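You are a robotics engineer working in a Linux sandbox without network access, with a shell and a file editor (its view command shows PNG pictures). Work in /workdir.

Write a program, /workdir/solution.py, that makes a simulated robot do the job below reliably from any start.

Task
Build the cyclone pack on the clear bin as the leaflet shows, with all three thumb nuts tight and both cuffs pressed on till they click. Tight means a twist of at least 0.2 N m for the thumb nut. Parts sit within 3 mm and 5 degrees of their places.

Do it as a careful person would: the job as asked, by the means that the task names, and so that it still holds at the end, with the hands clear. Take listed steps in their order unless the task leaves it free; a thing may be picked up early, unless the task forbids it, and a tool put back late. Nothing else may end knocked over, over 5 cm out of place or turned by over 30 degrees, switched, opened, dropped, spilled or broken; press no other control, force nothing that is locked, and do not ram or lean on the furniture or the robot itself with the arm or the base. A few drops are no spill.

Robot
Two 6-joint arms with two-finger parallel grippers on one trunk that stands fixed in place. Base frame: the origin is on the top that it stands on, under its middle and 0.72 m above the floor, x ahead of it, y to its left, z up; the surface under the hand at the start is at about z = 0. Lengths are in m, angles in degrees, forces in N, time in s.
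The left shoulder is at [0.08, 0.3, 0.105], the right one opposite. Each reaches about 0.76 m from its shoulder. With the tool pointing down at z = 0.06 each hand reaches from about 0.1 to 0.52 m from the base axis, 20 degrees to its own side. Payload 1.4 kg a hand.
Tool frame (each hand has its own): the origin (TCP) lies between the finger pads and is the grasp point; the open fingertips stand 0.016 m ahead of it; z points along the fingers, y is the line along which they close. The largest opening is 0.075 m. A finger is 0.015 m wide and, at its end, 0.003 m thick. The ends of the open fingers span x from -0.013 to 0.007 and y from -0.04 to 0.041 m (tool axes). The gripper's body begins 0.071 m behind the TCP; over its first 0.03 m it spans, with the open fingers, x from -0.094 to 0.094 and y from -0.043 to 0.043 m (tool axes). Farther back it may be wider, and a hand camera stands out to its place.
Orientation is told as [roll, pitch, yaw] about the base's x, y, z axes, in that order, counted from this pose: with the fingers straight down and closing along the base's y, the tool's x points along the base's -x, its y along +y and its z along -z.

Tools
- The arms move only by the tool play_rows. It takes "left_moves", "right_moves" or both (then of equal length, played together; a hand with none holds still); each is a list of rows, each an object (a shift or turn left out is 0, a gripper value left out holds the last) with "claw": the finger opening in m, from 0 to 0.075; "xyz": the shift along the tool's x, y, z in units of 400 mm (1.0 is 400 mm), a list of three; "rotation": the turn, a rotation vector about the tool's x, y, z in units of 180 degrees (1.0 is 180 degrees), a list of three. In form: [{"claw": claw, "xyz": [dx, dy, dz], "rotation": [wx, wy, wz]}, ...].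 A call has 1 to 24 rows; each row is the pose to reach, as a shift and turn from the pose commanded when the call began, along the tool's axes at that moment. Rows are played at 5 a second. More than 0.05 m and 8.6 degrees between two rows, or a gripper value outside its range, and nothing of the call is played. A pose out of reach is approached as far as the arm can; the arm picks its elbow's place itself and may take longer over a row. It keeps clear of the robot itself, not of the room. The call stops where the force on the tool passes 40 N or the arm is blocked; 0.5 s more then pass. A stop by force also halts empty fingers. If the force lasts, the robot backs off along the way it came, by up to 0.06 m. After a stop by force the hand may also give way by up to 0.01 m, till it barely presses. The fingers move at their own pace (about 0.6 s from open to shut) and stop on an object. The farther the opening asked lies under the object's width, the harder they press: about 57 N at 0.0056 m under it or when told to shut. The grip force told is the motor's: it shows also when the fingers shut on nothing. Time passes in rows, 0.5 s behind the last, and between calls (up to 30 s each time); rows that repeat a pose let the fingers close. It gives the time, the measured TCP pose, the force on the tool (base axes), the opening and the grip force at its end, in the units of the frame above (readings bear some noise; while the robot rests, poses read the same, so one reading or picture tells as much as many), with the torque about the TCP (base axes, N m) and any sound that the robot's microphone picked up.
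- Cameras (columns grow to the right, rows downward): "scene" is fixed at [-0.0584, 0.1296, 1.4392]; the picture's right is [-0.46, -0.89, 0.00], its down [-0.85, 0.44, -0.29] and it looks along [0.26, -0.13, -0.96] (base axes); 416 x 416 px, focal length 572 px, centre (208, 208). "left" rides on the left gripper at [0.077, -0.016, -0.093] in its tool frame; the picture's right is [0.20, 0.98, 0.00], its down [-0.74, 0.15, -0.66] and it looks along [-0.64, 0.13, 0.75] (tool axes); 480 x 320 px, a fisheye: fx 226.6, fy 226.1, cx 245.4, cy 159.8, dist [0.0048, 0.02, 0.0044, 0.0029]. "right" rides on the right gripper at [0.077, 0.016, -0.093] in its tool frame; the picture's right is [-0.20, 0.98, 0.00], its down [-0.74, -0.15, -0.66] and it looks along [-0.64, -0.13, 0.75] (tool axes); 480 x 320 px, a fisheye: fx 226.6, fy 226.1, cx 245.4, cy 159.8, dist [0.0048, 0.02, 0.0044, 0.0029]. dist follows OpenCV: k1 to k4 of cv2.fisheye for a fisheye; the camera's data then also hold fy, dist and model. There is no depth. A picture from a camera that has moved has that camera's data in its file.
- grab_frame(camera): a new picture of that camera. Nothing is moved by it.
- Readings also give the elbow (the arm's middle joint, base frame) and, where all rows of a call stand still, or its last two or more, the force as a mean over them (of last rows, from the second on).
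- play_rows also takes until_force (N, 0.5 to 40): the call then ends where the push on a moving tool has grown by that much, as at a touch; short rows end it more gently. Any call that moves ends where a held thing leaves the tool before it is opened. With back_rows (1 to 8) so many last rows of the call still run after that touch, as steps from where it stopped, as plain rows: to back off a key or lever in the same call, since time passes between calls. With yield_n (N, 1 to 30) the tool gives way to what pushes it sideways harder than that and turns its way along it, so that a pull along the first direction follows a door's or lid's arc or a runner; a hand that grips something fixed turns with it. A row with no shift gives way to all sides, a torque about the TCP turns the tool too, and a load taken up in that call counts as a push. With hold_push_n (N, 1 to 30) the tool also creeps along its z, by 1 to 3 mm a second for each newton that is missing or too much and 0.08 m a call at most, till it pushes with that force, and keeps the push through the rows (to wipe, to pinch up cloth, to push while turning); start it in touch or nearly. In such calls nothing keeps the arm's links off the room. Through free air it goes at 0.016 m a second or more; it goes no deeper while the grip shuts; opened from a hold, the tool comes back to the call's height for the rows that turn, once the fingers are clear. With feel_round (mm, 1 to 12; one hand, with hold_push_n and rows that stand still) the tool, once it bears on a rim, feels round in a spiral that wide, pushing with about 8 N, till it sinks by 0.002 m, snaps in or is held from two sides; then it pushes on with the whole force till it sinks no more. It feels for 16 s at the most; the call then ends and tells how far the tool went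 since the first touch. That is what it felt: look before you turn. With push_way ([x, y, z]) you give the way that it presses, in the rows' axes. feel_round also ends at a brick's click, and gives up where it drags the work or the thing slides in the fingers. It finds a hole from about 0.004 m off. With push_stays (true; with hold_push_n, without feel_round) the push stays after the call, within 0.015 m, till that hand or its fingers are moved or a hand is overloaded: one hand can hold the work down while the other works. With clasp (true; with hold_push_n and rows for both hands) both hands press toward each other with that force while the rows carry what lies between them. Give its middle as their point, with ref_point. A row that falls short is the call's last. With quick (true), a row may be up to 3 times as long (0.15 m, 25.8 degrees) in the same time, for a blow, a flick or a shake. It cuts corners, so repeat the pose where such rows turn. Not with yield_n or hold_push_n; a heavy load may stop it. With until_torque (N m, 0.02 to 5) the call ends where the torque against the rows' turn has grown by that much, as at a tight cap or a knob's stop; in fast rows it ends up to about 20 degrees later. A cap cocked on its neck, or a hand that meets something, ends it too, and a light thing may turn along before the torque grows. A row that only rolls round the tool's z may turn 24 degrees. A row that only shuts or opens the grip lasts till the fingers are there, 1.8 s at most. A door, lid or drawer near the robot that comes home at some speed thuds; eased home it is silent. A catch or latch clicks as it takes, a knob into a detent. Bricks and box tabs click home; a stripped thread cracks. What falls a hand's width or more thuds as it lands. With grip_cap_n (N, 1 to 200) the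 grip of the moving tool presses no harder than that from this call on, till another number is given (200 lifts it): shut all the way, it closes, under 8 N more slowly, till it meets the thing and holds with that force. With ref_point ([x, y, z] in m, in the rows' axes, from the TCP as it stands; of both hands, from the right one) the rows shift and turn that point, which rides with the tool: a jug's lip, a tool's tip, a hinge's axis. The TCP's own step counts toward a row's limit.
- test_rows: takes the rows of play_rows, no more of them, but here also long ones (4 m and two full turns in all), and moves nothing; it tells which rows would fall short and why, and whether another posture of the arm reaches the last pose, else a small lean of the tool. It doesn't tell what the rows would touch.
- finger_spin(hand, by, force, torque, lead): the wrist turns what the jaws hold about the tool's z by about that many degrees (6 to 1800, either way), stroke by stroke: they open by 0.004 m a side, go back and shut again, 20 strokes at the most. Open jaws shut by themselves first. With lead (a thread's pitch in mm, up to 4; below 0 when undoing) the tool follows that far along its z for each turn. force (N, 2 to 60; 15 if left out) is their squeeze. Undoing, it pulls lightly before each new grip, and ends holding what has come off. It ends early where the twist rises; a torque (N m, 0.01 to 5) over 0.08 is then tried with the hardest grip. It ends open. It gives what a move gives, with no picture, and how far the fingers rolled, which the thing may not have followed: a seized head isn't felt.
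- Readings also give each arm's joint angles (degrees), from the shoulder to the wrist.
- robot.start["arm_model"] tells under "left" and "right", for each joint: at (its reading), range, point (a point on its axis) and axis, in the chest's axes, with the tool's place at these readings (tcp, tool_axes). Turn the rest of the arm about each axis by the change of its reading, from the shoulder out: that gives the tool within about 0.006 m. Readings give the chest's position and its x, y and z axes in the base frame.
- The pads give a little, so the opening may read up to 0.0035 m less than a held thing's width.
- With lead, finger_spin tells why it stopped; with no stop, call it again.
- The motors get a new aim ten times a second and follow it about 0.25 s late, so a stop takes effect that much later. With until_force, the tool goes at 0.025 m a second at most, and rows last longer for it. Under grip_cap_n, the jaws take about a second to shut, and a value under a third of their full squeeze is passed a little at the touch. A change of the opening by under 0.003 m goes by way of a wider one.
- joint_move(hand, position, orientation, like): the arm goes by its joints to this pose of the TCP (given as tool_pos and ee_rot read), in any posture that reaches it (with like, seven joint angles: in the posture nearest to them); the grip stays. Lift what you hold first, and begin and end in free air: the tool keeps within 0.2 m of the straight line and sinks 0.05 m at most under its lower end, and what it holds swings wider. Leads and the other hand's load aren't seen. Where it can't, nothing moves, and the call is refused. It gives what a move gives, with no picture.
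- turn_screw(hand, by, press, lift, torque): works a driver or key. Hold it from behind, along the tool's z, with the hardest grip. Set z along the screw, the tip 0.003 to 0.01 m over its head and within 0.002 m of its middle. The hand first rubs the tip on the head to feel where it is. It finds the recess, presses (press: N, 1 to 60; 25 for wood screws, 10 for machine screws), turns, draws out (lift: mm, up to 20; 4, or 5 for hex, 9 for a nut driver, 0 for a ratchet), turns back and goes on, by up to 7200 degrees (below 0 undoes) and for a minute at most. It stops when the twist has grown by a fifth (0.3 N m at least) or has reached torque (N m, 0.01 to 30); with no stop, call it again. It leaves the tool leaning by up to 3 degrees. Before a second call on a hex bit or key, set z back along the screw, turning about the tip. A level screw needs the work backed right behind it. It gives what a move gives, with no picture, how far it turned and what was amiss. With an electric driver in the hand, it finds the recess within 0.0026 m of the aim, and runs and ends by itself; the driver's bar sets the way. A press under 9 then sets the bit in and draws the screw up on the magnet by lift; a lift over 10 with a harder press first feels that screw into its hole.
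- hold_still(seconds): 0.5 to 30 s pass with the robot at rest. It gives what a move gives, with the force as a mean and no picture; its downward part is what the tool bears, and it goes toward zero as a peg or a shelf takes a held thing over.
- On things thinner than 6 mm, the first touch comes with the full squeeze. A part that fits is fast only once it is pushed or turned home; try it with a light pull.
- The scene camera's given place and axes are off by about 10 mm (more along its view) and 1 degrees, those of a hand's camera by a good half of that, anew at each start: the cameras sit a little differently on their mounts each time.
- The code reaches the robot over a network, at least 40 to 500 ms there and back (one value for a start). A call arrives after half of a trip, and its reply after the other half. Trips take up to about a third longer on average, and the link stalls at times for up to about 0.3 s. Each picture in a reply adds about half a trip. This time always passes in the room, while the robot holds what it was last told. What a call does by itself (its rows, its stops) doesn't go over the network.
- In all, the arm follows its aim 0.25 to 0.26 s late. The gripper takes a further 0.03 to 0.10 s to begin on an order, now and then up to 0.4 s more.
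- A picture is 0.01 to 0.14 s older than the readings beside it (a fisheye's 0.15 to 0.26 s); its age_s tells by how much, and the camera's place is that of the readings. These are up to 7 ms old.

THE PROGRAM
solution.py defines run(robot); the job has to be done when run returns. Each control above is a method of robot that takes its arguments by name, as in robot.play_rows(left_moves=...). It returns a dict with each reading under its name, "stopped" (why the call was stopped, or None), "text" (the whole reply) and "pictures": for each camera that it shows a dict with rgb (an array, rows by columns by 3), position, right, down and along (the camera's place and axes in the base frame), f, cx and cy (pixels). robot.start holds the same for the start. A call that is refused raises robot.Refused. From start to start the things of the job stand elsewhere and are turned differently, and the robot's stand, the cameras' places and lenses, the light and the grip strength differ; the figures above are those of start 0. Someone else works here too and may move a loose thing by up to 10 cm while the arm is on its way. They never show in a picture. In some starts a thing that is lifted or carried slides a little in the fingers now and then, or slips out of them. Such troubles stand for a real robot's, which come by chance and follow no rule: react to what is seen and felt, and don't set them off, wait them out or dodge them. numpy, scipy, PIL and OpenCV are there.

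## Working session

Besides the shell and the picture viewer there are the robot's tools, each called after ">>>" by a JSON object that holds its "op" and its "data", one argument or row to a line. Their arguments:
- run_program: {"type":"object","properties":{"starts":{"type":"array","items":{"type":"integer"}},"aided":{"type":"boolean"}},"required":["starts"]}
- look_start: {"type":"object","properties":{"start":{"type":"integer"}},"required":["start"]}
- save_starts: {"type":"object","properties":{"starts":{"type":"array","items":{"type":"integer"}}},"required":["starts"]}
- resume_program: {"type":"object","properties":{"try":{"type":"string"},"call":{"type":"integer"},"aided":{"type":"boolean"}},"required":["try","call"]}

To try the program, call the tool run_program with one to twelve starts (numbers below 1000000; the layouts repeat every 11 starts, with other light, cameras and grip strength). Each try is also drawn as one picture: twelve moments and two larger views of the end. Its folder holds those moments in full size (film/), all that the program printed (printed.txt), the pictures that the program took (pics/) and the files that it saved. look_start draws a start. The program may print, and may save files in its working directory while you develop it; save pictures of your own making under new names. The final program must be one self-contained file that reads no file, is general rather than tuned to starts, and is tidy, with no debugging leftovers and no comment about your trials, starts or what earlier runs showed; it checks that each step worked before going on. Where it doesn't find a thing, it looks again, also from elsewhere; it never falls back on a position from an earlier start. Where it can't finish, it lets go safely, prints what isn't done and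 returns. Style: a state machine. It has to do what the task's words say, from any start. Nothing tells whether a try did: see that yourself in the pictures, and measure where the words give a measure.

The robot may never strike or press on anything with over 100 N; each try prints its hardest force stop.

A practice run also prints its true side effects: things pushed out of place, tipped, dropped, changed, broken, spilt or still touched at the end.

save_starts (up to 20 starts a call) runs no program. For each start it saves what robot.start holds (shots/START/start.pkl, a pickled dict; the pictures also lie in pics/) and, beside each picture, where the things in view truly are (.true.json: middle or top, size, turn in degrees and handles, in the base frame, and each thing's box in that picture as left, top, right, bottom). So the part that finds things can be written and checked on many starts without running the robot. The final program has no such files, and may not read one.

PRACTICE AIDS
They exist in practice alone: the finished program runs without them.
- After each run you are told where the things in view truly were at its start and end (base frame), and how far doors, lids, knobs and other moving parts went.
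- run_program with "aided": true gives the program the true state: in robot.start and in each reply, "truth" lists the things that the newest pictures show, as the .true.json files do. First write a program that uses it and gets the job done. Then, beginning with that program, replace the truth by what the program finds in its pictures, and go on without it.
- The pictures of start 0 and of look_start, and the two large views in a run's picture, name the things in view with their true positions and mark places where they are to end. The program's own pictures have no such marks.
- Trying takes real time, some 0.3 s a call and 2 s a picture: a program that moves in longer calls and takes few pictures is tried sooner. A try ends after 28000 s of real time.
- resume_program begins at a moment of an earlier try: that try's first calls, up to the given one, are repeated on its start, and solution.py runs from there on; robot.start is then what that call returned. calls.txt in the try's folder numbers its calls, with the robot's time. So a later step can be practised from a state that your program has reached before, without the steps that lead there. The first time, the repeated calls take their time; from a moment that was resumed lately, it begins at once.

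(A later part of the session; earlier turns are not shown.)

>>> {"op": "run_program", "data": {
  "starts": [12,13,14,15,16,17,18,19,20,21,22],
  "aided": false
}}

```text
start 12: the program ran to its end; ended at 2107 s after 1016 calls; force stops 0; side effects: none; picture: runs/024_start12/film.png
truly, at the start (base frame, m): red dust tube middle [0.259, -0.048, 0.039], turned 137.0 degrees; mesh shroud middle [0.196, 0.1, 0.026], turned 84.0 degrees; black cone carrier middle [0.318, 0.277, 0.022], turned -90.0 degrees; purple cone middle [0.33, 0.147, 0.022], turned -44.0 degrees; purple cone middle [0.249, 0.028, 0.022], turned -55.0 degrees; purple cone middle [0.442, -0.149, 0.022], turned 79.0 degrees; purple cone middle [0.508, -0.246, 0.022], turned -80.0 degrees; purple cone middle [0.245, -0.319, 0.022], turned 25.0 degrees; purple cone middle [0.519, -0.199, 0.022], turned -142.0 degrees; orange gasket middle [0.474, 0.263, 0.008], turned -91.0 degrees; grey vortex plate middle [0.379, -0.266, 0.018], turned -88.0 degrees; white pleated filter middle [0.504, 0.052, 0.016], turned 94.0 degrees; blue foam sleeve middle [0.158, -0.005, 0.016], turned -45.0 degrees; purple filter lid middle [0.674, -0.255, 0.03], turned -38.0 degrees; thumb nut middle [0.098, 0.105, 0.008], turned 71.0 degrees; thumb nut middle [0.268, 0.113, 0.008], turned -50.0 degrees
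truly, at the end (base frame, m): black cone carrier middle [0.382, 0.0, 0.125], turned -90.0 degrees; orange gasket middle [0.364, -0.01, 0.131], turned 149.0 degrees; grey vortex plate middle [0.381, 0.0, 0.133], turned -90.0 degrees; purple filter lid middle [0.364, 0.01, 0.161], turned 30.0 degrees; thumb nut middle [0.44, 0.0, 0.144], turned -85.0 degrees; thumb nut middle [0.335, -0.061, 0.144], turned -120.0 degrees; thumb nut middle [0.335, 0.061, 0.144], turned -32.0 degrees; yellow outlet cuff middle [0.37, 0.001, 0.195], turned 111.0 degrees; green inlet cuff middle [0.289, 0.0, 0.08], turned 122.0 degrees; grey battery cover middle [0.258, -0.457, 0.011], turned -90.0 degrees; white side brush middle [0.353, -0.467, 0.007], turned -90.0 degrees; orange t-shirt middle [0.115, 0.534, 0.026]; blue battery pack middle [0.245, -0.567, 0.017], turned -90.0 degrees; orange drive module middle [0.345, -0.572, 0.03], turned -90.0 degrees; purple main brush middle [0.43, -0.502, 0.02], turned -90.0 degrees; folded grey t-shirt middle [0.395, 0.569, 0.031], turned -89.0 degrees
Done: red dust tube.
Done: green inlet cuff.
Done: mesh shroud.
Done: black cone carrier.
Done: purple cone.
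Done: purple cone.
Done: purple cone.
Done: purple cone.
Done: purple cone.
Done: purple cone.
Done: orange gasket.
Done: grey vortex plate.
Done: white pleated filter.
Done: blue foam sleeve.
Done: purple filter lid.
The nut took a twist of 0.47 N m.
Done: thumb nut.
The nut took a twist of 0.46 N m.
Done: thumb nut.
The nut took a twist of 0.38 N m.
Done: thumb nut.
The nut took a twist of 0.47 N m.
The nut took a twist of 0.46 N m.
Done: yellow outlet cuff.
left: []

start 13: the program ran to its end; ended at 2227 s after 1214 calls; force stops 0; side effects: none; picture: runs/024_start13/film.png
truly, at the start (base frame, m): red dust tube middle [0.22, -0.069, 0.039], turned -139.0 degrees; mesh shroud middle [0.475, 0.122, 0.026], turned 90.0 degrees; black cone carrier middle [0.219, 0.235, 0.022], turned 145.0 degrees; purple cone middle [0.237, 0.035, 0.022], turned 166.0 degrees; purple cone middle [0.161, 0.07, 0.022], turned -155.0 degrees; purple cone middle [0.315, -0.253, 0.022], turned 170.0 degrees; purple cone middle [0.144, -0.095, 0.022], turned -68.0 degrees; purple cone middle [0.261, -0.308, 0.022], turned 111.0 degrees; orange gasket middle [0.431, 0.342, 0.008], turned -169.0 degrees; grey vortex plate middle [0.426, -0.277, 0.018], turned -92.0 degrees; white pleated filter middle [0.235, -0.244, 0.016], turned 26.0 degrees; blue foam sleeve middle [0.5, -0.046, 0.016], turned -135.0 degrees; purple filter lid middle [0.59, -0.239, 0.03], turned -7.0 degrees; thumb nut middle [0.351, -0.101, 0.008], turned 53.0 degrees; thumb nut middle [0.502, 0.052, 0.008], turned -93.0 degrees; thumb nut middle [0.371, 0.219, 0.008], turned -150.0 degrees
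truly, at the end (base frame, m): red dust tube middle [0.371, -0.001, 0.053], turned -123.0 degrees; mesh shroud middle [0.37, 0.0, 0.066], turned 61.0 degrees; black cone carrier middle [0.365, -0.009, 0.125], turned 150.0 degrees; purple cone middle [0.338, 0.02, 0.101], turned -35.0 degrees; orange gasket middle [0.365, -0.009, 0.131], turned 150.0 degrees; grey vortex plate middle [0.381, 0.001, 0.133], turned -90.0 degrees; purple filter lid middle [0.364, 0.01, 0.161], turned 30.0 degrees; thumb nut middle [0.335, -0.061, 0.144], turned -37.0 degrees; thumb nut middle [0.335, 0.061, 0.144], turned 123.0 degrees; yellow outlet cuff middle [0.37, 0.001, 0.195], turned 11.0 degrees; green inlet cuff middle [0.289, 0.0, 0.08], turned -159.0 degrees; grey battery cover middle [0.258, -0.457, 0.011], turned -90.0 degrees; white side brush middle [0.353, -0.467, 0.007], turned -90.0 degrees; orange t-shirt middle [0.115, 0.534, 0.026]; blue battery pack middle [0.245, -0.567, 0.017], turned -90.0 degrees; orange drive module middle [0.345, -0.572, 0.03], turned -90.0 degrees
Done: red dust tube.
Setback: the green inlet cuff is not where it was.
Done: green inlet cuff.
Done: mesh shroud.
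Done: black cone carrier.
Done: purple cone.
Done: purple cone.
Done: purple cone.
Done: purple cone.
Done: purple cone.
Setback: the purple cone needs a new grip.
Done: purple cone.
Done: orange gasket.
The grey vortex plate sticks 20 mm above its seat.
The grey vortex plate sticks 20 mm above its seat.
The grey vortex plate sticks 18 mm above its seat.
The grey vortex plate sticks 18 mm above its seat.
The grey vortex plate sticks 13 mm above its seat.
The grey vortex plate sticks 14 mm above its seat.
The grey vortex plate sticks 17 mm above its seat.
The grey vortex plate sticks 19 mm above its seat.
Setback: the grey vortex plate does not go in.
Setback: the grey vortex plate needs a new grip.
Done: grey vortex plate.
Done: white pleated filter.
Done: blue foam sleeve.
Done: purple filter lid.
The nut took a twist of 0.60 N m.
Done: thumb nut.
The thumb nut sticks 7 mm above its seat.
The nut took a twist of 0.46 N m.
Done: thumb nut.
Setback: the thumb nut needs a new grip.
The thumb nut sticks 7 mm above its seat.
The thumb nut sticks 7 mm above its seat.
The nut took a twist of 0.47 N m.
Done: thumb nut.
The nut took a twist of 0.58 N m.
The nut took a twist of 0.51 N m.
Done: yellow outlet cuff.
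left: []

start 14: the program ran to its end; ended at 2051 s after 1053 calls; force stops 0; side effects: none; picture: runs/024_start14/film.png
truly, at the start (base frame, m): red dust tube middle [0.162, 0.144, 0.039], turned 137.0 degrees; mesh shroud middle [0.128, -0.087, 0.026], turned 125.0 degrees; black cone carrier middle [0.289, 0.282, 0.022], turned -76.0 degrees; purple cone middle [0.192, -0.218, 0.022], turned -130.0 degrees; purple cone middle [0.499, 0.126, 0.022], turned -86.0 degrees; purple cone middle [0.35, 0.147, 0.022], turned 44.0 degrees; purple cone middle [0.359, 0.087, 0.022], turned 16.0 degrees; purple cone middle [0.248, 0.046, 0.022], turned -156.0 degrees; purple cone middle [0.45, 0.123, 0.022], turned -42.0 degrees; orange gasket middle [0.474, 0.253, 0.008], turned -95.0 degrees; grey vortex plate middle [0.435, -0.264, 0.018], turned -90.0 degrees; white pleated filter middle [0.308, -0.273, 0.016], turned -43.0 degrees; blue foam sleeve middle [0.401, -0.139, 0.016], turned -107.0 degrees; purple filter lid middle [0.623, -0.277, 0.03], turned -23.0 degrees; thumb nut middle [0.278, 0.115, 0.008], turned 106.0 degrees; thumb nut middle [0.514, -0.032, 0.008], turned -17.0 degrees
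truly, at the end (base frame, m): black cone carrier middle [0.382, 0.0, 0.125], turned -90.0 degrees; purple cone middle [0.338, -0.019, 0.101], turned -131.0 degrees; purple cone middle [0.338, 0.018, 0.101], turned -58.0 degrees; orange gasket middle [0.382, 0.0, 0.131], turned -90.0 degrees; grey vortex plate middle [0.382, 0.0, 0.133], turned -90.0 degrees; purple filter lid middle [0.365, 0.01, 0.161], turned 30.0 degrees; thumb nut middle [0.335, 0.061, 0.144], turned 53.0 degrees; thumb nut middle [0.335, -0.061, 0.144], turned -94.0 degrees; thumb nut middle [0.44, 0.0, 0.144], turned 3.0 degrees; yellow outlet cuff middle [0.37, 0.001, 0.195], turned 23.0 degrees; green inlet cuff middle [0.289, 0.0, 0.08], turned 70.0 degrees; grey battery cover middle [0.258, -0.457, 0.011], turned -90.0 degrees; white side brush middle [0.353, -0.467, 0.007], turned -90.0 degrees; orange t-shirt middle [0.115, 0.534, 0.026]; blue battery pack middle [0.245, -0.567, 0.017], turned -90.0 degrees; orange drive module middle [0.345, -0.572, 0.03], turned -90.0 degrees
Done: red dust tube.
Done: green inlet cuff.
Done: mesh shroud.
Done: black cone carrier.
Done: purple cone.
Done: purple cone.
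Done: purple cone.
Done: purple cone.
Done: purple cone.
Done: purple cone.
Done: orange gasket.
Done: grey vortex plate.
Done: white pleated filter.
Done: blue foam sleeve.
Done: purple filter lid.
The nut took a twist of 0.50 N m.
Done: thumb nut.
The thumb nut sticks 7 mm above its seat.
The nut took a twist of 0.51 N m.
Done: thumb nut.
The thumb nut sticks 9 mm above its seat.
The thumb nut sticks 8 mm above its seat.
The nut took a twist of 0.49 N m.
Done: thumb nut.
The nut took a twist of 0.48 N m.
The nut took a twist of 0.47 N m.
Setback: the yellow outlet cuff needs a new grip.
Done: yellow outlet cuff.
left: []

start 15: the program ran to its end; ended at 2269 s after 1138 calls; force stops 0; side effects: none; picture: runs/024_start15/film.png
truly, at the start (base frame, m): red dust tube middle [0.21, 0.024, 0.039], turned -12.0 degrees; mesh shroud middle [0.37, 0.128, 0.026], turned -69.0 degrees; black cone carrier middle [0.278, 0.324, 0.022], turned 1.0 degrees; purple cone middle [0.111, 0.154, 0.022], turned -33.0 degrees; purple cone middle [0.069, -0.087, 0.022], turned 117.0 degrees; purple cone middle [0.17, -0.278, 0.022], turned 25.0 degrees; purple cone middle [0.246, 0.1, 0.022], turned 137.0 degrees; purple cone middle [0.143, -0.07, 0.022], turned 92.0 degrees; purple cone middle [0.041, -0.159, 0.022], turned -43.0 degrees; orange gasket middle [0.465, 0.263, 0.008], turned -3.0 degrees; grey vortex plate middle [0.398, -0.246, 0.018], turned -89.0 degrees; white pleated filter middle [0.265, 0.21, 0.016], turned -138.0 degrees; blue foam sleeve middle [0.4, -0.128, 0.016], turned -168.0 degrees; purple filter lid middle [0.631, -0.265, 0.03], turned 179.0 degrees; thumb nut middle [0.495, 0.055, 0.008], turned 126.0 degrees; thumb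 nut middle [0.526, -0.108, 0.008], turned -15.0 degrees
truly, at the end (base frame, m): black cone carrier middle [0.382, 0.0, 0.125], turned -90.0 degrees; orange gasket middle [0.382, 0.0, 0.131], turned -90.0 degrees; grey vortex plate middle [0.382, 0.0, 0.133], turned -90.0 degrees; purple filter lid middle [0.381, 0.001, 0.161], turned -90.0 degrees; thumb nut middle [0.335, 0.061, 0.144], turned 109.0 degrees; thumb nut middle [0.44, 0.0, 0.144], turned -68.0 degrees; thumb nut middle [0.335, -0.061, 0.144], turned 112.0 degrees; yellow outlet cuff middle [0.37, 0.001, 0.195], turned -147.0 degrees; green inlet cuff middle [0.289, 0.0, 0.08], turned -120.0 degrees; grey battery cover middle [0.258, -0.457, 0.011], turned -90.0 degrees; white side brush middle [0.353, -0.467, 0.007], turned -90.0 degrees; orange t-shirt middle [0.115, 0.534, 0.026]; blue battery pack middle [0.245, -0.567, 0.017], turned -90.0 degrees; orange drive module middle [0.345, -0.572, 0.03], turned -90.0 degrees; purple main brush middle [0.43, -0.502, 0.02], turned -90.0 degrees; folded grey t-shirt middle [0.395, 0.569, 0.031], turned -89.0 degrees
Done: red dust tube.
Done: green inlet cuff.
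Setback: the mesh shroud is not where it was.
Done: mesh shroud.
Done: black cone carrier.
Done: purple cone.
Done: purple cone.
Done: purple cone.
Setback: the purple cone is not where it was.
Done: purple cone.
Done: purple cone.
Setback: the purple cone needs a new grip.
Done: purple cone.
Done: orange gasket.
Done: grey vortex plate.
Done: white pleated filter.
Done: blue foam sleeve.
Done: purple filter lid.
The nut took a twist of 0.46 N m.
Done: thumb nut.
The thumb nut sticks 7 mm above its seat.
The thumb nut sticks 9 mm above its seat.
The nut took a twist of 0.55 N m.
Done: thumb nut.
Setback: the thumb nut needs a new grip.
The nut took a twist of 0.49 N m.
Done: thumb nut.
The nut took a twist of 0.46 N m.
The nut took a twist of 0.59 N m.
Done: yellow outlet cuff.
left: []

start 16: the program ran to its end; ended at 2298 s after 1130 calls; force stops 0; side effects: none; picture: runs/024_start16/film.png
truly, at the start (base frame, m): red dust tube middle [0.212, 0.108, 0.039], turned 66.0 degrees; mesh shroud middle [0.333, 0.15, 0.026], turned -91.0 degrees; black cone carrier middle [0.26, 0.296, 0.022], turned -58.0 degrees; purple cone middle [0.276, 0.041, 0.022], turned 177.0 degrees; purple cone middle [0.081, -0.055, 0.022], turned -167.0 degrees; purple cone middle [0.114, -0.104, 0.022], turned -161.0 degrees; purple cone middle [0.489, 0.013, 0.022], turned 10.0 degrees; purple cone middle [0.342, -0.341, 0.022], turned 120.0 degrees; purple cone middle [0.487, -0.107, 0.022], turned -117.0 degrees; orange gasket middle [0.462, 0.213, 0.008], turned -86.0 degrees; grey vortex plate middle [0.382, -0.235, 0.018], turned -94.0 degrees; white pleated filter middle [0.396, -0.119, 0.016], turned -94.0 degrees; blue foam sleeve middle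 [0.212, -0.055, 0.016], turned -127.0 degrees; purple filter lid middle [0.598, -0.256, 0.03], turned -165.0 degrees; thumb nut middle [0.517, -0.054, 0.008], turned 103.0 degrees; thumb nut middle [0.33, -0.12, 0.008], turned -120.0 degrees
truly, at the end (base frame, m): black cone carrier middle [0.365, -0.01, 0.125], turned 150.0 degrees; orange gasket middle [0.382, 0.0, 0.131], turned -90.0 degrees; grey vortex plate middle [0.381, 0.0, 0.133], turned -90.0 degrees; purple filter lid middle [0.38, 0.0, 0.161], turned -90.0 degrees; thumb nut middle [0.44, 0.0, 0.144], turned 33.0 degrees; thumb nut middle [0.335, -0.061, 0.144], turned -121.0 degrees; thumb nut middle [0.335, 0.061, 0.144], turned -53.0 degrees; yellow outlet cuff middle [0.369, 0.0, 0.195], turned 80.0 degrees; green inlet cuff middle [0.289, 0.0, 0.08], turned -179.0 degrees; grey battery cover middle [0.258, -0.457, 0.011], turned -90.0 degrees; white side brush middle [0.353, -0.467, 0.007], turned -90.0 degrees; orange t-shirt middle [0.115, 0.534, 0.026]; blue battery pack middle [0.245, -0.567, 0.017], turned -90.0 degrees; orange drive module middle [0.345, -0.572, 0.03], turned -90.0 degrees; purple main brush middle [0.43, -0.502, 0.02], turned -90.0 degrees; folded grey t-shirt middle [0.395, 0.569, 0.031], turned -89.0 degrees
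Done: red dust tube.
Done: green inlet cuff.
Done: mesh shroud.
Done: black cone carrier.
Setback: the purple cone is not where it was.
Done: purple cone.
Done: purple cone.
Done: purple cone.
Done: purple cone.
Done: purple cone.
Setback: the purple cone needs a new grip.
Setback: the purple cone needs a new grip.
Done: purple cone.
Done: orange gasket.
Done: grey vortex plate.
Done: white pleated filter.
Done: blue foam sleeve.
Done: purple filter lid.
Setback: the thumb nut has shifted.
Setback: the thumb nut has shifted.
The nut took a twist of 0.46 N m.
Done: thumb nut.
The nut took a twist of 0.49 N m.
Done: thumb nut.
Setback: the thumb nut needs a new grip.
The nut took a twist of 0.47 N m.
Done: thumb nut.
The nut took a twist of 0.46 N m.
The nut took a twist of 0.46 N m.
Done: yellow outlet cuff.
left: []

start 17: the program ran to its end; ended at 2489 s after 1234 calls; force stops 0; side effects: none; picture: runs/024_start17/film.png
truly, at the start (base frame, m): red dust tube middle [0.272, 0.125, 0.039], turned -179.0 degrees; mesh shroud middle [0.441, 0.103, 0.026], turned 28.0 degrees; black cone carrier middle [0.213, 0.271, 0.022], turned 98.0 degrees; purple cone middle [0.185, 0.076, 0.022], turned 14.0 degrees; purple cone middle [0.238, 0.067, 0.022], turned -53.0 degrees; purple cone middle [0.22, -0.052, 0.022], turned -159.0 degrees; purple cone middle [0.227, 0.011, 0.022], turned -126.0 degrees; purple cone middle [0.218, -0.305, 0.022], turned 176.0 degrees; purple cone middle [0.107, -0.152, 0.022], turned 47.0 degrees; orange gasket middle [0.463, 0.246, 0.008], turned -100.0 degrees; grey vortex plate middle [0.398, -0.235, 0.018], turned -99.0 degrees; white pleated filter middle [0.48, -0.11, 0.016], turned -93.0 degrees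; blue foam sleeve middle [0.506, -0.025, 0.016], turned -151.0 degrees; purple filter lid middle [0.587, -0.247, 0.03], turned -163.0 degrees; thumb nut middle [0.126, 0.082, 0.008], turned -76.0 degrees; thumb nut middle [0.523, 0.07, 0.008], turned 79.0 degrees
truly, at the end (base frame, m): mesh shroud middle [0.369, 0.0, 0.066], turned 72.0 degrees; black cone carrier middle [0.365, 0.01, 0.125], turned 30.0 degrees; purple cone middle [0.37, -0.038, 0.101], turned -20.0 degrees; purple cone middle [0.339, -0.019, 0.101], turned -94.0 degrees; orange gasket middle [0.381, 0.001, 0.131], turned -90.0 degrees; grey vortex plate middle [0.381, 0.0, 0.133], turned -90.0 degrees; purple filter lid middle [0.381, 0.0, 0.161], turned -90.0 degrees; thumb nut middle [0.335, -0.061, 0.144], turned -174.0 degrees; thumb nut middle [0.335, 0.061, 0.144], turned -5.0 degrees; thumb nut middle [0.44, 0.0, 0.144], turned -161.0 degrees; yellow outlet cuff middle [0.37, 0.001, 0.195], turned -102.0 degrees; green inlet cuff middle [0.289, 0.0, 0.08], turned -173.0 degrees; grey battery cover middle [0.258, -0.457, 0.011], turned -90.0 degrees; white side brush middle [0.353, -0.467, 0.007], turned -90.0 degrees; blue battery pack middle [0.245, -0.567, 0.017], turned -90.0 degrees; orange t-shirt middle [0.115, 0.534, 0.026]
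Done: red dust tube.
Done: green inlet cuff.
Done: mesh shroud.
Done: black cone carrier.
Done: purple cone.
Done: purple cone.
Done: purple cone.
Done: purple cone.
Done: purple cone.
Done: purple cone.
Done: orange gasket.
The grey vortex plate sticks 18 mm above its seat.
The grey vortex plate sticks 19 mm above its seat.
The grey vortex plate sticks 17 mm above its seat.
The grey vortex plate sticks 17 mm above its seat.
The grey vortex plate sticks 15 mm above its seat.
The grey vortex plate sticks 15 mm above its seat.
The grey vortex plate sticks 15 mm above its seat.
The grey vortex plate sticks 20 mm above its seat.
Setback: the grey vortex plate does not go in.
Setback: the grey vortex plate needs a new grip.
Setback: the grey vortex plate slipped out of the fingers.
Done: grey vortex plate.
Done: white pleated filter.
Done: blue foam sleeve.
Done: purple filter lid.
The nut took a twist of 0.56 N m.
Done: thumb nut.
The nut took a twist of 0.50 N m.
Done: thumb nut.
The nut took a twist of 0.52 N m.
Done: thumb nut.
The nut took a twist of 0.48 N m.
The nut took a twist of 0.48 N m.
Setback: the yellow outlet cuff is not where it was.
Done: yellow outlet cuff.
left: []

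start 18: the program ran to its end; ended at 1863 s after 1013 calls; force stops 0; side effects: none; picture: runs/024_start18/film.png
truly, at the start (base frame, m): red dust tube middle [0.332, 0.13, 0.039], turned 93.0 degrees; mesh shroud middle [0.471, -0.123, 0.026], turned -9.0 degrees; black cone carrier middle [0.26, 0.253, 0.022], turned -174.0 degrees; purple cone middle [0.139, 0.028, 0.022], turned -161.0 degrees; purple cone middle [0.172, 0.137, 0.022], turned -143.0 degrees; purple cone middle [0.183, -0.025, 0.022], turned -155.0 degrees; purple cone middle [0.497, -0.048, 0.022], turned 169.0 degrees; purple cone middle [0.271, 0.12, 0.022], turned -52.0 degrees; purple cone middle [0.204, -0.18, 0.022], turned 89.0 degrees; orange gasket middle [0.459, 0.294, 0.008], turned -160.0 degrees; grey vortex plate middle [0.416, -0.262, 0.018], turned 95.0 degrees; white pleated filter middle [0.191, -0.263, 0.016], turned 24.0 degrees; blue foam sleeve middle [0.104, -0.046, 0.016], turned 56.0 degrees; purple filter lid middle [0.601, -0.271, 0.03], turned -90.0 degrees; thumb nut middle [0.393, -0.136, 0.008], turned -142.0 degrees; thumb nut middle [0.493, 0.003, 0.008], turned -130.0 degrees
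truly, at the end (base frame, m): black cone carrier middle [0.365, -0.009, 0.125], turned 150.0 degrees; orange gasket middle [0.365, -0.01, 0.131], turned 151.0 degrees; grey vortex plate middle [0.365, -0.009, 0.133], turned 150.0 degrees; purple filter lid middle [0.382, 0.0, 0.161], turned -90.0 degrees; thumb nut middle [0.335, -0.061, 0.144], turned -167.0 degrees; thumb nut middle [0.44, 0.0, 0.144], turned 110.0 degrees; thumb nut middle [0.335, 0.061, 0.144], turned 28.0 degrees; yellow outlet cuff middle [0.37, 0.001, 0.195], turned -133.0 degrees; green inlet cuff middle [0.289, 0.0, 0.08], turned -155.0 degrees; grey battery cover middle [0.258, -0.457, 0.011], turned -90.0 degrees; white side brush middle [0.353, -0.467, 0.007], turned -90.0 degrees; blue battery pack middle [0.245, -0.567, 0.017], turned -90.0 degrees; orange t-shirt middle [0.115, 0.534, 0.026]; orange drive module middle [0.345, -0.572, 0.03], turned -90.0 degrees; purple main brush middle [0.43, -0.502, 0.02], turned -90.0 degrees; folded grey t-shirt middle [0.395, 0.569, 0.031], turned -89.0 degrees
Done: red dust tube.
Done: green inlet cuff.
Setback: the mesh shroud is not where it was.
The mesh shroud sticks 50 mm above its seat.
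Done: mesh shroud.
Done: black cone carrier.
Done: purple cone.
Done: purple cone.
Done: purple cone.
Done: purple cone.
Done: purple cone.
Done: purple cone.
Done: orange gasket.
Done: grey vortex plate.
Done: white pleated filter.
Done: blue foam sleeve.
Done: purple filter lid.
The nut took a twist of 0.46 N m.
Done: thumb nut.
The nut took a twist of 0.51 N m.
Done: thumb nut.
The nut took a twist of 0.46 N m.
Done: thumb nut.
The nut took a twist of 0.48 N m.
The nut took a twist of 0.49 N m.
Done: yellow outlet cuff.
left: []

start 19: the program ran to its end; ended at 2109 s after 1016 calls; force stops 0; side effects: none; picture: runs/024_start19/film.png
truly, at the start (base frame, m): red dust tube middle [0.296, 0.146, 0.039], turned 73.0 degrees; mesh shroud middle [0.364, -0.121, 0.026], turned -91.0 degrees; black cone carrier middle [0.27, 0.267, 0.022], turned 171.0 degrees; purple cone middle [0.279, -0.316, 0.022], turned 123.0 degrees; purple cone middle [0.516, 0.095, 0.022], turned 62.0 degrees; purple cone middle [0.447, 0.135, 0.022], turned 82.0 degrees; purple cone middle [0.193, -0.114, 0.022], turned 167.0 degrees; purple cone middle [0.514, -0.036, 0.022], turned -61.0 degrees; orange gasket middle [0.46, 0.263, 0.008], turned -90.0 degrees; grey vortex plate middle [0.398, -0.272, 0.018], turned -178.0 degrees; white pleated filter middle [0.115, 0.05, 0.016], turned 45.0 degrees; blue foam sleeve middle [0.443, -0.147, 0.016], turned -83.0 degrees; purple filter lid middle [0.58, -0.255, 0.03], turned 163.0 degrees; thumb nut middle [0.398, 0.109, 0.008], turned -178.0 degrees; thumb nut middle [0.225, 0.084, 0.008], turned 141.0 degrees; thumb nut middle [0.521, -0.091, 0.008], turned 160.0 degrees
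truly, at the end (base frame, m): red dust tube middle [0.37, 0.001, 0.053], turned 58.0 degrees; mesh shroud middle [0.371, 0.001, 0.066], turned -167.0 degrees; black cone carrier middle [0.365, -0.009, 0.125], turned 150.0 degrees; purple cone middle [0.337, -0.018, 0.101], turned -161.0 degrees; purple cone middle [0.37, 0.039, 0.101], turned 30.0 degrees; purple cone middle [0.338, 0.02, 0.101], turned 51.0 degrees; purple cone middle [0.403, 0.02, 0.101], turned -110.0 degrees; orange gasket middle [0.382, 0.0, 0.131], turned -90.0 degrees; grey vortex plate middle [0.382, 0.0, 0.133], turned -90.0 degrees; purple filter lid middle [0.365, -0.01, 0.161], turned 150.0 degrees; thumb nut middle [0.335, 0.061, 0.144], turned 94.0 degrees; thumb nut middle [0.335, -0.061, 0.144], turned 52.0 degrees; thumb nut middle [0.44, 0.0, 0.144], turned 118.0 degrees; yellow outlet cuff middle [0.37, 0.0, 0.195], turned -36.0 degrees; green inlet cuff middle [0.289, 0.0, 0.08], turned -85.0 degrees; grey battery cover middle [0.258, -0.457, 0.011], turned -90.0 degrees
Done: red dust tube.
Done: green inlet cuff.
Done: mesh shroud.
Setback: the black cone carrier is not where it was.
Done: black cone carrier.
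Done: purple cone.
Done: purple cone.
Done: purple cone.
Done: purple cone.
Done: purple cone.
Done: purple cone.
Done: orange gasket.
Done: grey vortex plate.
Done: white pleated filter.
Done: blue foam sleeve.
Done: purple filter lid.
The nut took a twist of 0.56 N m.
Done: thumb nut.
The nut took a twist of 0.46 N m.
Done: thumb nut.
The nut took a twist of 0.50 N m.
Done: thumb nut.
The nut took a twist of 0.52 N m.
The nut took a twist of 0.47 N m.
Done: yellow outlet cuff.
left: []

start 20: the program ran to its end; ended at 1120 s after 562 calls; force stops 0; side effects: none; picture: runs/024_start20/film.png
truly, at the start (base frame, m): red dust tube middle [0.113, 0.075, 0.039], turned 95.0 degrees; mesh shroud middle [0.276, 0.152, 0.026], turned 149.0 degrees; black cone carrier middle [0.207, 0.28, 0.022], turned 94.0 degrees; purple cone middle [0.203, 0.146, 0.022], turned -7.0 degrees; purple cone middle [0.228, -0.071, 0.022], turned 174.0 degrees; purple cone middle [0.52, -0.209, 0.022], turned 84.0 degrees; purple cone middle [0.518, -0.261, 0.022], turned -175.0 degrees; purple cone middle [0.188, 0.027, 0.022], turned 10.0 degrees; orange gasket middle [0.42, 0.28, 0.008], turned 25.0 degrees; grey vortex plate middle [0.416, -0.245, 0.018], turned -90.0 degrees; white pleated filter middle [0.353, -0.125, 0.016], turned 161.0 degrees; blue foam sleeve middle [0.457, -0.123, 0.016], turned -81.0 degrees; purple filter lid middle [0.637, -0.262, 0.03], turned -110.0 degrees; thumb nut middle [0.248, 0.037, 0.008], turned -127.0 degrees; thumb nut middle [0.486, 0.029, 0.008], turned -9.0 degrees; thumb nut middle [0.524, -0.077, 0.008], turned -168.0 degrees
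truly, at the end (base frame, m): red dust tube middle [0.37, -0.001, 0.053], turned 50.0 degrees; mesh shroud middle [0.37, -0.002, 0.066], turned 133.0 degrees; black cone carrier middle [0.123, 0.242, 0.022], turned 88.0 degrees; purple cone middle [0.203, 0.146, 0.022], turned -7.0 degrees; purple cone middle [0.228, -0.071, 0.022], turned 174.0 degrees; purple cone middle [0.52, -0.209, 0.022], turned 84.0 degrees; purple cone middle [0.518, -0.261, 0.022], turned -175.0 degrees; purple cone middle [0.188, 0.027, 0.022], turned 10.0 degrees; purple cone middle [0.181, -0.149, 0.022], turned 50.0 degrees; orange gasket middle [0.42, 0.28, 0.008], turned 25.0 degrees; grey vortex plate middle [0.416, -0.245, 0.018], turned -90.0 degrees; white pleated filter middle [0.353, -0.125, 0.016], turned 161.0 degrees; blue foam sleeve middle [0.457, -0.123, 0.016], turned -81.0 degrees; purple filter lid middle [0.637, -0.262, 0.03], turned -110.0 degrees; thumb nut middle [0.248, 0.037, 0.008], turned -127.0 degrees; thumb nut middle [0.486, 0.029, 0.008], turned -9.0 degrees
Done: red dust tube.
Done: green inlet cuff.
Done: mesh shroud.
Setback: the black cone carrier is not where it was.
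Setback: the black cone carrier is not to be seen.
Setback: the black cone carrier is not to be seen.
Setback: the black cone carrier is not to be seen.
Setback: the black cone carrier is not to be seen.
left: ['black cone carrier', 'purple cone', 'purple cone', 'purple cone', 'purple cone', 'purple cone', 'purple cone', 'orange gasket', 'grey vortex plate', 'white pleated filter', 'blue foam sleeve', 'purple filter lid', 'thumb nut', 'thumb nut', 'thumb nut', 'yellow outlet cuff']

start 21: the program ran to its end; ended at 1340 s after 620 calls; force stops 0; side effects: none; picture: runs/024_start21/film.png
truly, at the start (base frame, m): red dust tube middle [0.474, 0.218, 0.039], turned -118.0 degrees; mesh shroud middle [0.287, 0.142, 0.026], turned 161.0 degrees; black cone carrier middle [0.318, 0.267, 0.022], turned -85.0 degrees; purple cone middle [0.125, -0.216, 0.022], turned -37.0 degrees; purple cone middle [0.528, -0.05, 0.022], turned -138.0 degrees; purple cone middle [0.17, -0.153, 0.022], turned -22.0 degrees; purple cone middle [0.461, -0.12, 0.022], turned 136.0 degrees; purple cone middle [0.481, -0.344, 0.022], turned -4.0 degrees; purple cone middle [0.395, 0.141, 0.022], turned -92.0 degrees; orange gasket middle [0.479, 0.335, 0.008], turned 0.0 degrees; grey vortex plate middle [0.417, -0.236, 0.018], turned -90.0 degrees; white pleated filter middle [0.182, -0.081, 0.016], turned 99.0 degrees; blue foam sleeve middle [0.178, 0.044, 0.016], turned 118.0 degrees; purple filter lid middle [0.607, -0.243, 0.03], turned 41.0 degrees; thumb nut middle [0.106, 0.051, 0.008], turned 101.0 degrees; thumb nut middle [0.484, 0.053, 0.008], turned 162.0 degrees
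truly, at the end (base frame, m): mesh shroud middle [0.37, 0.0, 0.066], turned 146.0 degrees; black cone carrier middle [0.382, 0.001, 0.126], turned -90.0 degrees; purple cone middle [0.338, -0.018, 0.101], turned -7.0 degrees; purple cone middle [0.528, -0.05, 0.022], turned -138.0 degrees; purple cone middle [0.371, 0.039, 0.101], turned 9.0 degrees; purple cone middle [0.371, -0.037, 0.101], turned 153.0 degrees; purple cone middle [0.404, 0.02, 0.101], turned 27.0 degrees; purple cone middle [0.338, 0.019, 0.101], turned -109.0 degrees; orange gasket middle [0.479, 0.335, 0.008], turned 0.0 degrees; grey vortex plate middle [0.333, 0.199, 0.018], turned -90.0 degrees; blue foam sleeve middle [0.178, 0.044, 0.016], turned 118.0 degrees; purple filter lid middle [0.607, -0.243, 0.03], turned 41.0 degrees; thumb nut middle [0.106, 0.051, 0.008], turned 101.0 degrees; thumb nut middle [0.209, 0.15, 0.008], turned -146.0 degrees; yellow outlet cuff middle [0.227, -0.316, 0.014], turned -8.0 degrees; green inlet cuff middle [0.289, 0.0, 0.08], turned 114.0 degrees
Done: red dust tube.
Done: green inlet cuff.
Done: mesh shroud.
Done: black cone carrier.
Done: purple cone.
Done: purple cone.
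Done: purple cone.
Setback: the purple cone is not where it was.
Setback: the fingers did not get hold of the purple cone.
Setback: the purple cone needs a new grip.
Done: purple cone.
Setback: the grey vortex plate needs a new grip.
Setback: the purple cone needs a new grip.
Setback: the purple cone needs a new grip.
Done: purple cone.
Setback: there is no way to bring the purple cone to its place.
Setback: there is no way to bring the purple cone to its place.
Setback: there is no way to bring the purple cone to its place.
Setback: there is no way to bring the purple cone to its place.
left: ['purple cone', 'orange gasket', 'grey vortex plate', 'white pleated filter', 'blue foam sleeve', 'purple filter lid', 'thumb nut', 'thumb nut', 'thumb nut', 'yellow outlet cuff']

start 22: the program ran to its end; ended at 1298 s after 749 calls; force stops 0; side effects: none; picture: runs/024_start22/film.png
truly, at the start (base frame, m): red dust tube middle [0.243, 0.09, 0.039], turned -56.0 degrees; mesh shroud middle [0.147, 0.116, 0.026], turned 93.0 degrees; black cone carrier middle [0.256, 0.241, 0.022], turned -174.0 degrees; purple cone middle [0.373, -0.118, 0.022], turned 17.0 degrees; purple cone middle [0.243, -0.34, 0.022], turned 123.0 degrees; purple cone middle [0.237, -0.285, 0.022], turned 178.0 degrees; purple cone middle [0.487, -0.354, 0.022], turned -19.0 degrees; orange gasket middle [0.476, 0.255, 0.008], turned -90.0 degrees; grey vortex plate middle [0.416, -0.245, 0.018], turned -90.0 degrees; white pleated filter middle [0.15, -0.078, 0.016], turned 153.0 degrees; blue foam sleeve middle [0.131, 0.013, 0.016], turned 73.0 degrees; purple filter lid middle [0.571, -0.216, 0.03], turned 86.0 degrees; thumb nut middle [0.334, 0.092, 0.008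], turned 107.0 degrees; thumb nut middle [0.53, -0.003, 0.008], turned -124.0 degrees; thumb nut middle [0.366, 0.244, 0.008], turned -178.0 degrees; yellow outlet cuff middle [0.186, -0.3, 0.014], turned -89.0 degrees
truly, at the end (base frame, m): red dust tube middle [0.37, 0.0, 0.053], turned -91.0 degrees; mesh shroud middle [0.37, 0.0, 0.066], turned 63.0 degrees; black cone carrier middle [0.365, -0.01, 0.126], turned 150.0 degrees; purple cone middle [0.338, -0.018, 0.101], turned -134.0 degrees; purple cone middle [0.339, 0.019, 0.101], turned -93.0 degrees; orange gasket middle [0.382, 0.0, 0.131], turned -90.0 degrees; grey vortex plate middle [0.434, -0.255, 0.018], turned -90.0 degrees; white pleated filter middle [0.15, -0.078, 0.016], turned 153.0 degrees; blue foam sleeve middle [0.131, 0.013, 0.016], turned 73.0 degrees; purple filter lid middle [0.571, -0.216, 0.03], turned 86.0 degrees; thumb nut middle [0.53, -0.003, 0.008], turned -124.0 degrees; thumb nut middle [0.366, 0.244, 0.008], turned -178.0 degrees; yellow outlet cuff middle [0.186, -0.3, 0.014], turned -89.0 degrees; green inlet cuff middle [0.289, 0.0, 0.08], turned -15.0 degrees; grey battery cover middle [0.258, -0.457, 0.011], turned -90.0 degrees; white side brush middle [0.353, -0.467, 0.007], turned -90.0 degrees
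Setback: the red dust tube is not where it was.
Done: red dust tube.
Done: green inlet cuff.
Done: mesh shroud.
Done: black cone carrier.
Done: purple cone.
Done: purple cone.
Done: purple cone.
Done: purple cone.
Done: purple cone.
Done: purple cone.
Done: orange gasket.
Setback: the way is barred for the grey vortex plate.
Setback: the grey vortex plate slipped out of the fingers.
Setback: the grey vortex plate is not to be seen.
Setback: the grey vortex plate is not to be seen.
Setback: the grey vortex plate is not to be seen.
left: ['grey vortex plate', 'white pleated filter', 'blue foam sleeve', 'purple filter lid', 'thumb nut', 'thumb nut', 'thumb nut', 'yellow outlet cuff']
```

```bash
cd /workdir; grep -n "Done: orange" -A60 runs/024_start22/log.txt | cut -c1-220 | grep -v "fit " | head -60
```

```text
326:[442 768] PRINT Done: orange gasket.
327-[442 768] == choose grey vortex plate cpu 201 MB 222
328-[446 778]    approach True 9 right tilt 20 goal [369.5  -2.3 115. ] 0 cost 1.3 room [11.4  7.1] aside [ 20.8 -12.    0. ] at [ 402.6 -247.9    0. ]
329-[446 778] == pick grey vortex plate cpu 203 MB 222
331-[451 784]    settle True [-0.4 -0.5  1.7] [-0.4 -0.5 -1.5] [ 0.8 -0.2  0.7] [0.1 0.2 0. ]
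332-[452 785]    grip 0.0 F[ 0.2 -0.7  1.1] M[0.01 0.05 0.  ] o0.0317
333-[454 789]    settle True [-2.7  0.6 -0.2] [0.  0.7 0.4] [-0.   0.1 -0.1]
334-[455 791] == carry grey vortex plate cpu 204 MB 222
335-[456 791]    held grey vortex plate q 0.52 [ 0.5  0.4  0.  -0.  -0.1 -0.3] o 0.0317
336-[456 791] PRINT Setback: the way is barred for the grey vortex plate.
337-[456 791] == put_back grey vortex plate cpu 207 MB 222
338-[458 824]    grip 0.048 F[-0.1 -0.6  0. ] M[-0.01  0.04  0.02] o0.0477
339-[458 824] == dropped grey vortex plate cpu 233 MB 222
340-[459 825] PRINT Setback: the grey vortex plate slipped out of the fingers.
341-[459 825] == search grey vortex plate cpu 233 MB 222
342-[478 849]    stock 6 missing ['grey vortex plate'] fallen []
343-[478 849] == search grey vortex plate cpu 237 MB 222
346-[497 881]    stock 6 missing ['grey vortex plate'] fallen []
347-[497 881] == search grey vortex plate cpu 241 MB 222
348-[541 953]    stock 12 missing ['grey vortex plate'] fallen []
349-[541 953] == search grey vortex plate cpu 250 MB 222
350-[583 1022]    stock 12 missing ['grey vortex plate'] fallen []
351-[583 1022] == choose grey vortex plate cpu 261 MB 222
352-[583 1022] PRINT Setback: the grey vortex plate is not to be seen.
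353-[583 1022] == search grey vortex plate cpu 261 MB 222
354-[625 1094]    stock 12 missing ['grey vortex plate'] fallen []
355-[625 1094] == search grey vortex plate cpu 273 MB 222
356-[665 1159]    stock 12 missing ['grey vortex plate'] fallen []
357-[665 1159] == choose grey vortex plate cpu 285 MB 222
358-[665 1159] PRINT Setback: the grey vortex plate is not to be seen.
359-[665 1159] == search grey vortex plate cpu 285 MB 222
360-[707 1229]    stock 12 missing ['grey vortex plate'] fallen []
361-[707 1229] == search grey vortex plate cpu 297 MB 222
362-[747 1292]    stock 12 missing ['grey vortex plate'] fallen []
363-[747 1292] == choose grey vortex plate cpu 307 MB 222
364-[747 1292] PRINT Setback: the grey vortex plate is not to be seen.
365-[747 1292] == finish grey vortex plate cpu 307 MB 222
366-[749 1298] PRINT left: ['grey vortex plate', 'white pleated filter', 'blue foam sleeve', 'purple filter lid', 'thumb nut', 'thumb nut', 'thumb nut', 'yellow outlet cuff']
```

```bash
cd /workdir; cat src/f_plan.py
```

```text
# ---------------------------------------------------------------- planning

PAD = np.array([-1.0, 0.0, 9.0]) * MM
SHOULDER = np.array([0.029, 0.0, 0.092])
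TILTS = (20, 26, 14, 32, 8, 38, 0, 46)
ALL_TILTS = (*TILTS, *range(54, 180, 6), *range(-174, -18, 6), 180)
PICK_SLACKS = (8 * MM, 5.5 * MM, 4 * MM)
SCREW_SLACK = 5 * MM
PARK = np.radians([-25, -35, 105, 70, 90, 0])
SURVEY = np.radians([
    [11, -36, 121, 77, 103, 35], [34, -35, 121, 81, 103, 47], [113, -36, 122, 75, 99, 28], [88, -37, 120, 80, 113, 54],
    [60, 5, 81, 78, 91, 2], [65, 0, 94, 46, 68, -25], [68, 15, 67, 80, 81, -28], [63, 16, 57, 80, 75, -28],
    [30, 33, 44, 80, 69, -43], [25, 31, 45, 81, 113, 42], [31, 17, 64, 80, 107, 44], [24, 14, 71, 80, 116, 61],
    [-48, 17, 79, 79, 56, 96], [-2, 13, 75, 63, 68, -36], [-6, 16, 67, 76, 61, -53], [17, -5, 90, 80, 75, -47],
    [-7, -35, 119, 80, 71, -51], [-35, -37, 120, 81, 77, -39]])


def grasp_pose(kind, bearing, tilt):
    """The tool's pose in the frame of a part that it grips."""
    R = tool_axes(bearing, tilt)
    ahead = 7 * MM * abs(R[2, 2]) + 8 * MM * abs(R[2, 0])
    height = kind.tips + ahead if abs(tilt) <= 90 else min(kind.tips + ahead, kind.height - 3.5 * MM - ahead)
    return pose(UP * height - R @ PAD, R)


class Reach:
    """A straight way down to a pose of the tool, with its joint angles and what it costs."""

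    def __init__(self, T, rise, aside, path, opening, room, cost):
        self.T, self.rise, self.aside, self.path = T, rise, aside, path
        self.opening, self.room, self.cost = opening, room, cost


def plan_reach(arm, T, rise, width, slacks, obstacles, aside=np.zeros(3)):
    """The way from rise above T down to T with the fingers round something width wide, or None."""
    top = arm.chain.solve(shifted(T, UP * rise))
    if top is None:
        return None
    best = None
    for slack in slacks:
        opening = min(0.075, width + 2 * slack)
        body = hand_spheres(arm.hand, opening)
        shifts = [UP * z for z in np.linspace(0, rise, 2 + int(rise / 0.03))]
        shifts += [shift + aside for shift in shifts if aside.any()]
        spheres = np.vstack([placed_spheres(shifted(T, shift), body) for shift in shifts])
        room = clearance(spheres, obstacles)
        if (spheres[:, 2] > spheres[:, 3]).all() and (best is None or room > best[0] + 0.5 * MM):
            best = room, opening
        if room > 5 * MM or room < -6 * MM:
            break
    if best is None or best[0] < 1.0 * MM:
        return None
    path = [top, arm.chain.solve(T)]
    if path[-1] is None or clearance(arm.link_spheres(path[-1])[2:], obstacles) < 5 * MM:
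        return None
    own = shoulder_gap(arm, top, spheres)
    if own < 0.04:
        return None
    limits = arm.chain.limits
    spare = np.degrees(np.minimum(np.array(path) - limits[:, 0], limits[:, 1] - np.array(path)).min())
    cost = 3 * math.exp(-best[0] / (4 * MM)) + math.exp(-(spare - 3) / 4) + 0.15 * abs(path[-1][5])
    return Reach(T, rise, aside, path, best[1], best[0], cost + 4 * math.exp((0.04 - own) / 0.012))


def shoulder_gap(arm, q, spheres):
    shoulder = arm.chain.points[0] * [1, 1, 0] + turn(arm.chain.axes[0] * q[0]) @ SHOULDER
    return (np.linalg.norm(spheres[:, :3] - shoulder, axis=1) - spheres[:, 3]).min()


def raised(arm, q, rise):
    """Joint angles with the tool higher by rise, leaning it further where that is needed."""
    T = shifted(arm.chain.true_pose(q), UP * rise)
    out = T[:3, 3] - arm.chain.points[0]
    axis = np.cross(out, UP) / norm(out[:2])
    for lean in range(0, 60, 8):
        found = arm.chain.solve(nudged(T, np.r_[0, 0, 0, axis * math.radians(lean)]))
        if found is not None:
            return found
    return None


def path_room(arm, path, body, obstacles, enough):
    """The least gap along a path of joint angles; near its ends a gap counts for more."""
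    samples = [path[0]]
    for a, b in zip(path, path[1:]):
        count = 1 + int(np.abs((b - a) * [1, 1, 1, 0.6, 0.5, 0.4]).max() / 0.025)
        samples += [a + (b - a) * k / count for k in range(1, count + 1)]
    ends = [arm.chain.true_pose(q) for q in (path[0], path[-1])]
    least = np.inf
    for k in np.random.default_rng(0).permutation(len(samples)):
        T = arm.chain.true_pose(samples[k])
        spheres = placed_spheres(T, body)
        if k % 3 == 0:
            spheres = np.vstack([spheres, arm.link_spheres(samples[k])[2:]])
        room = min(clearance(spheres, obstacles), (spheres[:, 2] - spheres[:, 3]).min())
        away = min(norm(gap(T, end) * [1, 1, 1, 0.1, 0.1, 0.1]) for end in ends)
        least = min(least, room + max(0.0, 12 * MM - 0.3 * away))
        if least < enough:
            break
    return least


def plan_route(arm, start, goal, body, obstacles):
    """A path of joint angles from start to goal that keeps body clear of the obstacles, or None."""
    rises = (0, 0.03, 0.07, 0.12, 0.18, 0.25)
    ups = [[q if not rise else raised(arm, q, rise) for rise in rises] for q in (start, goal)]
    best, best_room = None, 5 * MM
    for i, j in sorted(np.ndindex(len(rises), len(rises)), key=sum):
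        if ups[0][i] is None or ups[1][j] is None:
            continue
        path = [ups[0][i]] * (i > 0) + [ups[1][j]] * (j > 0) + [goal]
        room = path_room(arm, [start, *path], body, obstacles, best_room)
        if room > best_room:
            best, best_room = path, room
        if best_room > 18 * MM:
            break
    return best


def way_out(thing, lift, obstacles):
    """The level shift that frees a thing from what overhangs or closely hems it."""
    skin = apply(thing.T, thing.kind.skin)
    column = np.vstack([skin + UP * z for z in np.linspace(6 * MM, lift, 6)])
    shifts = [np.zeros(3)] + [np.array([x, y, 0]) for r in (5, 10, 16, 24) for x, y in ring(12, r * MM)]
    if clearance(balls(column), obstacles) > 3 * MM:
        return shifts[0]
    start = clearance(balls(skin), obstacles)
    shifts = [shift for shift in shifts if clearance(balls(skin + shift / 2), obstacles) >= min(start, 2 * MM)]
    return max(shifts, key=lambda shift: min(clearance(balls(column + shift), obstacles), 5 * MM) - 0.1 * norm(shift))


def grasps_at(kind, T, tilts):
    """Poses of the tool round a part that is at T, by tilt and bearing; the fingers close along a level line."""
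    keys = itertools.product(tilts, range(0, 360, 15 if abs(T[2, 2]) > 0.999 else 180))
    poses = {(tilt, bearing): T @ grasp_pose(kind, bearing, tilt) for tilt, bearing in keys}
    return {key: tool for key, tool in poses.items() if tool[2, 2] < -0.45}


def plan_picks(arm, thing, obstacles):
    """The ways in which the arm can take a thing, by tilt and bearing."""
    kind = thing.kind
    tilts, lift = TILTS, min(kind.height - kind.tips + 0.022, 0.045)
    if not thing.upright():
        tilts = [tilt for tilt in ALL_TILTS if clearance(placed_spheres(grasp_pose(kind, 0, tilt), PALM), kind.bulk) > 0]
        lift = 0.045
    aside = way_out(thing, lift, obstacles) if thing.middle()[2] < 0.05 else np.zeros(3)
    picks = {key: plan_reach(arm, T, lift, kind.width, PICK_SLACKS, obstacles, aside)
             for key, T in grasps_at(kind, thing.T, tilts).items()}
    return {key: pick for key, pick in picks.items() if pick}


def plan_places(arm, kind, goal, rise, obstacles, tilts):
    """The ways in which the arm can set a part down at goal from rise above it, by tilt and bearing."""
    places = {key: plan_reach(arm, T, rise, kind.width, (3.5 * MM,), obstacles)
              for key, T in grasps_at(kind, goal, tilts).items()}
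    for (tilt, _), place in places.items():
        if place and goal[2, 3] > 0 and lean_of(goal) < 1:
            place.cost += max(0, tilt - 32) / 4
    return {key: place for key, place in places.items() if place}


def rise_for(kind):
    """How far above its seat a part is clear of the pack."""
    clear = {TUBE: 0.114, SHROUD: 0.114, CONE: 0.133, PLATE: 0.154}.get(kind, kind.entry + 9 * MM)
    return clear - kind.seat


class Transfer:
    """How one hand takes a part and brings it to the pose goal."""

    def __init__(self, arm, thing, pick, place, tilt, bearing):
        self.arm, self.thing, self.pick, self.place, self.tilt, self.bearing = arm, thing, pick, place, tilt, bearing
        self.cost = pick.cost + place.cost + abs(160 - lean_of(pick.T)) / 25
        self.grasp = grasp_pose(thing.kind, bearing, tilt)
        self.goal = place.T @ inverse(self.grasp)


def pair_up(thing, picks, places):
    """Transfers from the picks and places of both arms, the best first."""
    found = []
    for arm in picks:
        for (tilt, bearing), pick in picks[arm].items():
            fitting = [place for key, place in places[arm].items()
                       if key[0] == tilt and (key[1] - bearing) % (thing.kind.period or 15) == 0]
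            if fitting:
                found.append(Transfer(arm, thing, pick, min(fitting, key=lambda place: place.cost), tilt, bearing))
    return sorted(found, key=lambda transfer: transfer.cost)


def with_onward(transfers, onward):
    """The transfers with the cost of the best onward one added; none if there is no way onward."""
    for transfer in transfers * bool(onward):
        transfer.cost += onward[0].cost
    return transfers * bool(onward)


class Swing:
    """How one hand turns a nut: with this tilt, from the heading start clockwise to the heading end."""

    def __init__(self, arm, tilt, start, end, reach):
        self.arm, self.tilt, self.start, self.end, self.reach = arm, tilt, start, end, reach
        self.worth = start - end - 2 * abs(tilt - 14)


def plan_swings(arm, centre, obstacles):
    """Ways for the arm to turn a nut that is at centre, the best first."""
    found = []
    for tilt in (8, 14, 20, 26, 32):
        run = []
        for heading in range(180, -186, -5):
            reach = plan_reach(arm, pose(centre) @ grasp_pose(NUT, heading, tilt), 0.022, NUT.width, (SCREW_SLACK,),
                               obstacles)
            if reach and reach.room > 2.5 * MM and heading >= -180:
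                run.append((heading, reach))
                continue
            run = run[max(0, len(run) - 28) // 2:][:28]
            if len(run) > 8:
                found.append(Swing(arm, tilt, run[0][0], run[-1][0], run[0][1]))
            run = []
    return sorted(found, key=lambda swing: -swing.worth)


def sight_of(view, points, bodies):
    """How well a view shows each of the points, from 0 to 1."""
    way = view.T[:3, 3] - points
    distance = np.linalg.norm(way, axis=1)
    worth = np.clip(0.28 * way[:, 2] / distance ** 2 - 0.35, 0, 0.6) / 0.6 * (distance > 0.13)
    worth[worth > 0] *= in_sight(view, points[worth > 0], bodies)
    return worth


def plan_looks(arm, view, points, need, room, count, seed, but=None):
    """Joint angles from which the arm's camera shows the points that are needed most, and from many sides.

    view is any view that this camera has taken. need is lowered by what the looks will show. The thing
    but hides nothing.
    """
    low, high = np.radians([-50, -38, 35, 35, 55, -100]), np.radians([115, 50, 122, 82, 120, 100])
    body, obstacles, bodies = hand_spheres(arm.hand, 0.075), room.obstacles(), room.bodies(but)
    wanted, parked, options = np.flatnonzero(need > 0.05 * need.max()), arm.other().outline(PARK), []
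    for q in np.random.default_rng(seed).uniform(low, high, (1500, 6)):
        other = view.taken_from(q, parked)
        spheres = placed_spheres(other.tool, body)
        if ((spheres[:, 2] - spheres[:, 3]).min() > 0.1 and shoulder_gap(arm, q, spheres) > 0.06
                and clearance(np.vstack([spheres, arm.link_spheres(q)[2:]]), obstacles) > 0.03):
            options.append((sight_of(other, points[wanted], []) @ need[wanted], q, other))
    options = sorted(options, key=lambda option: -option[0])[:120]
    options = [(q, other.T[:3, 3], sight_of(other, points[wanted], bodies)) for _, q, other in options]
    chosen = []
    while options and len(chosen) < count:
        q, eye, worth = max(options, key=lambda option: option[2] @ need[wanted])
        options = [option for option in options if norm(option[1] - eye) > 0.07]
        need[wanted] *= 1 - 0.4 * worth
        chosen.append(q)
    return sorted(chosen, key=lambda q: q[0])
```

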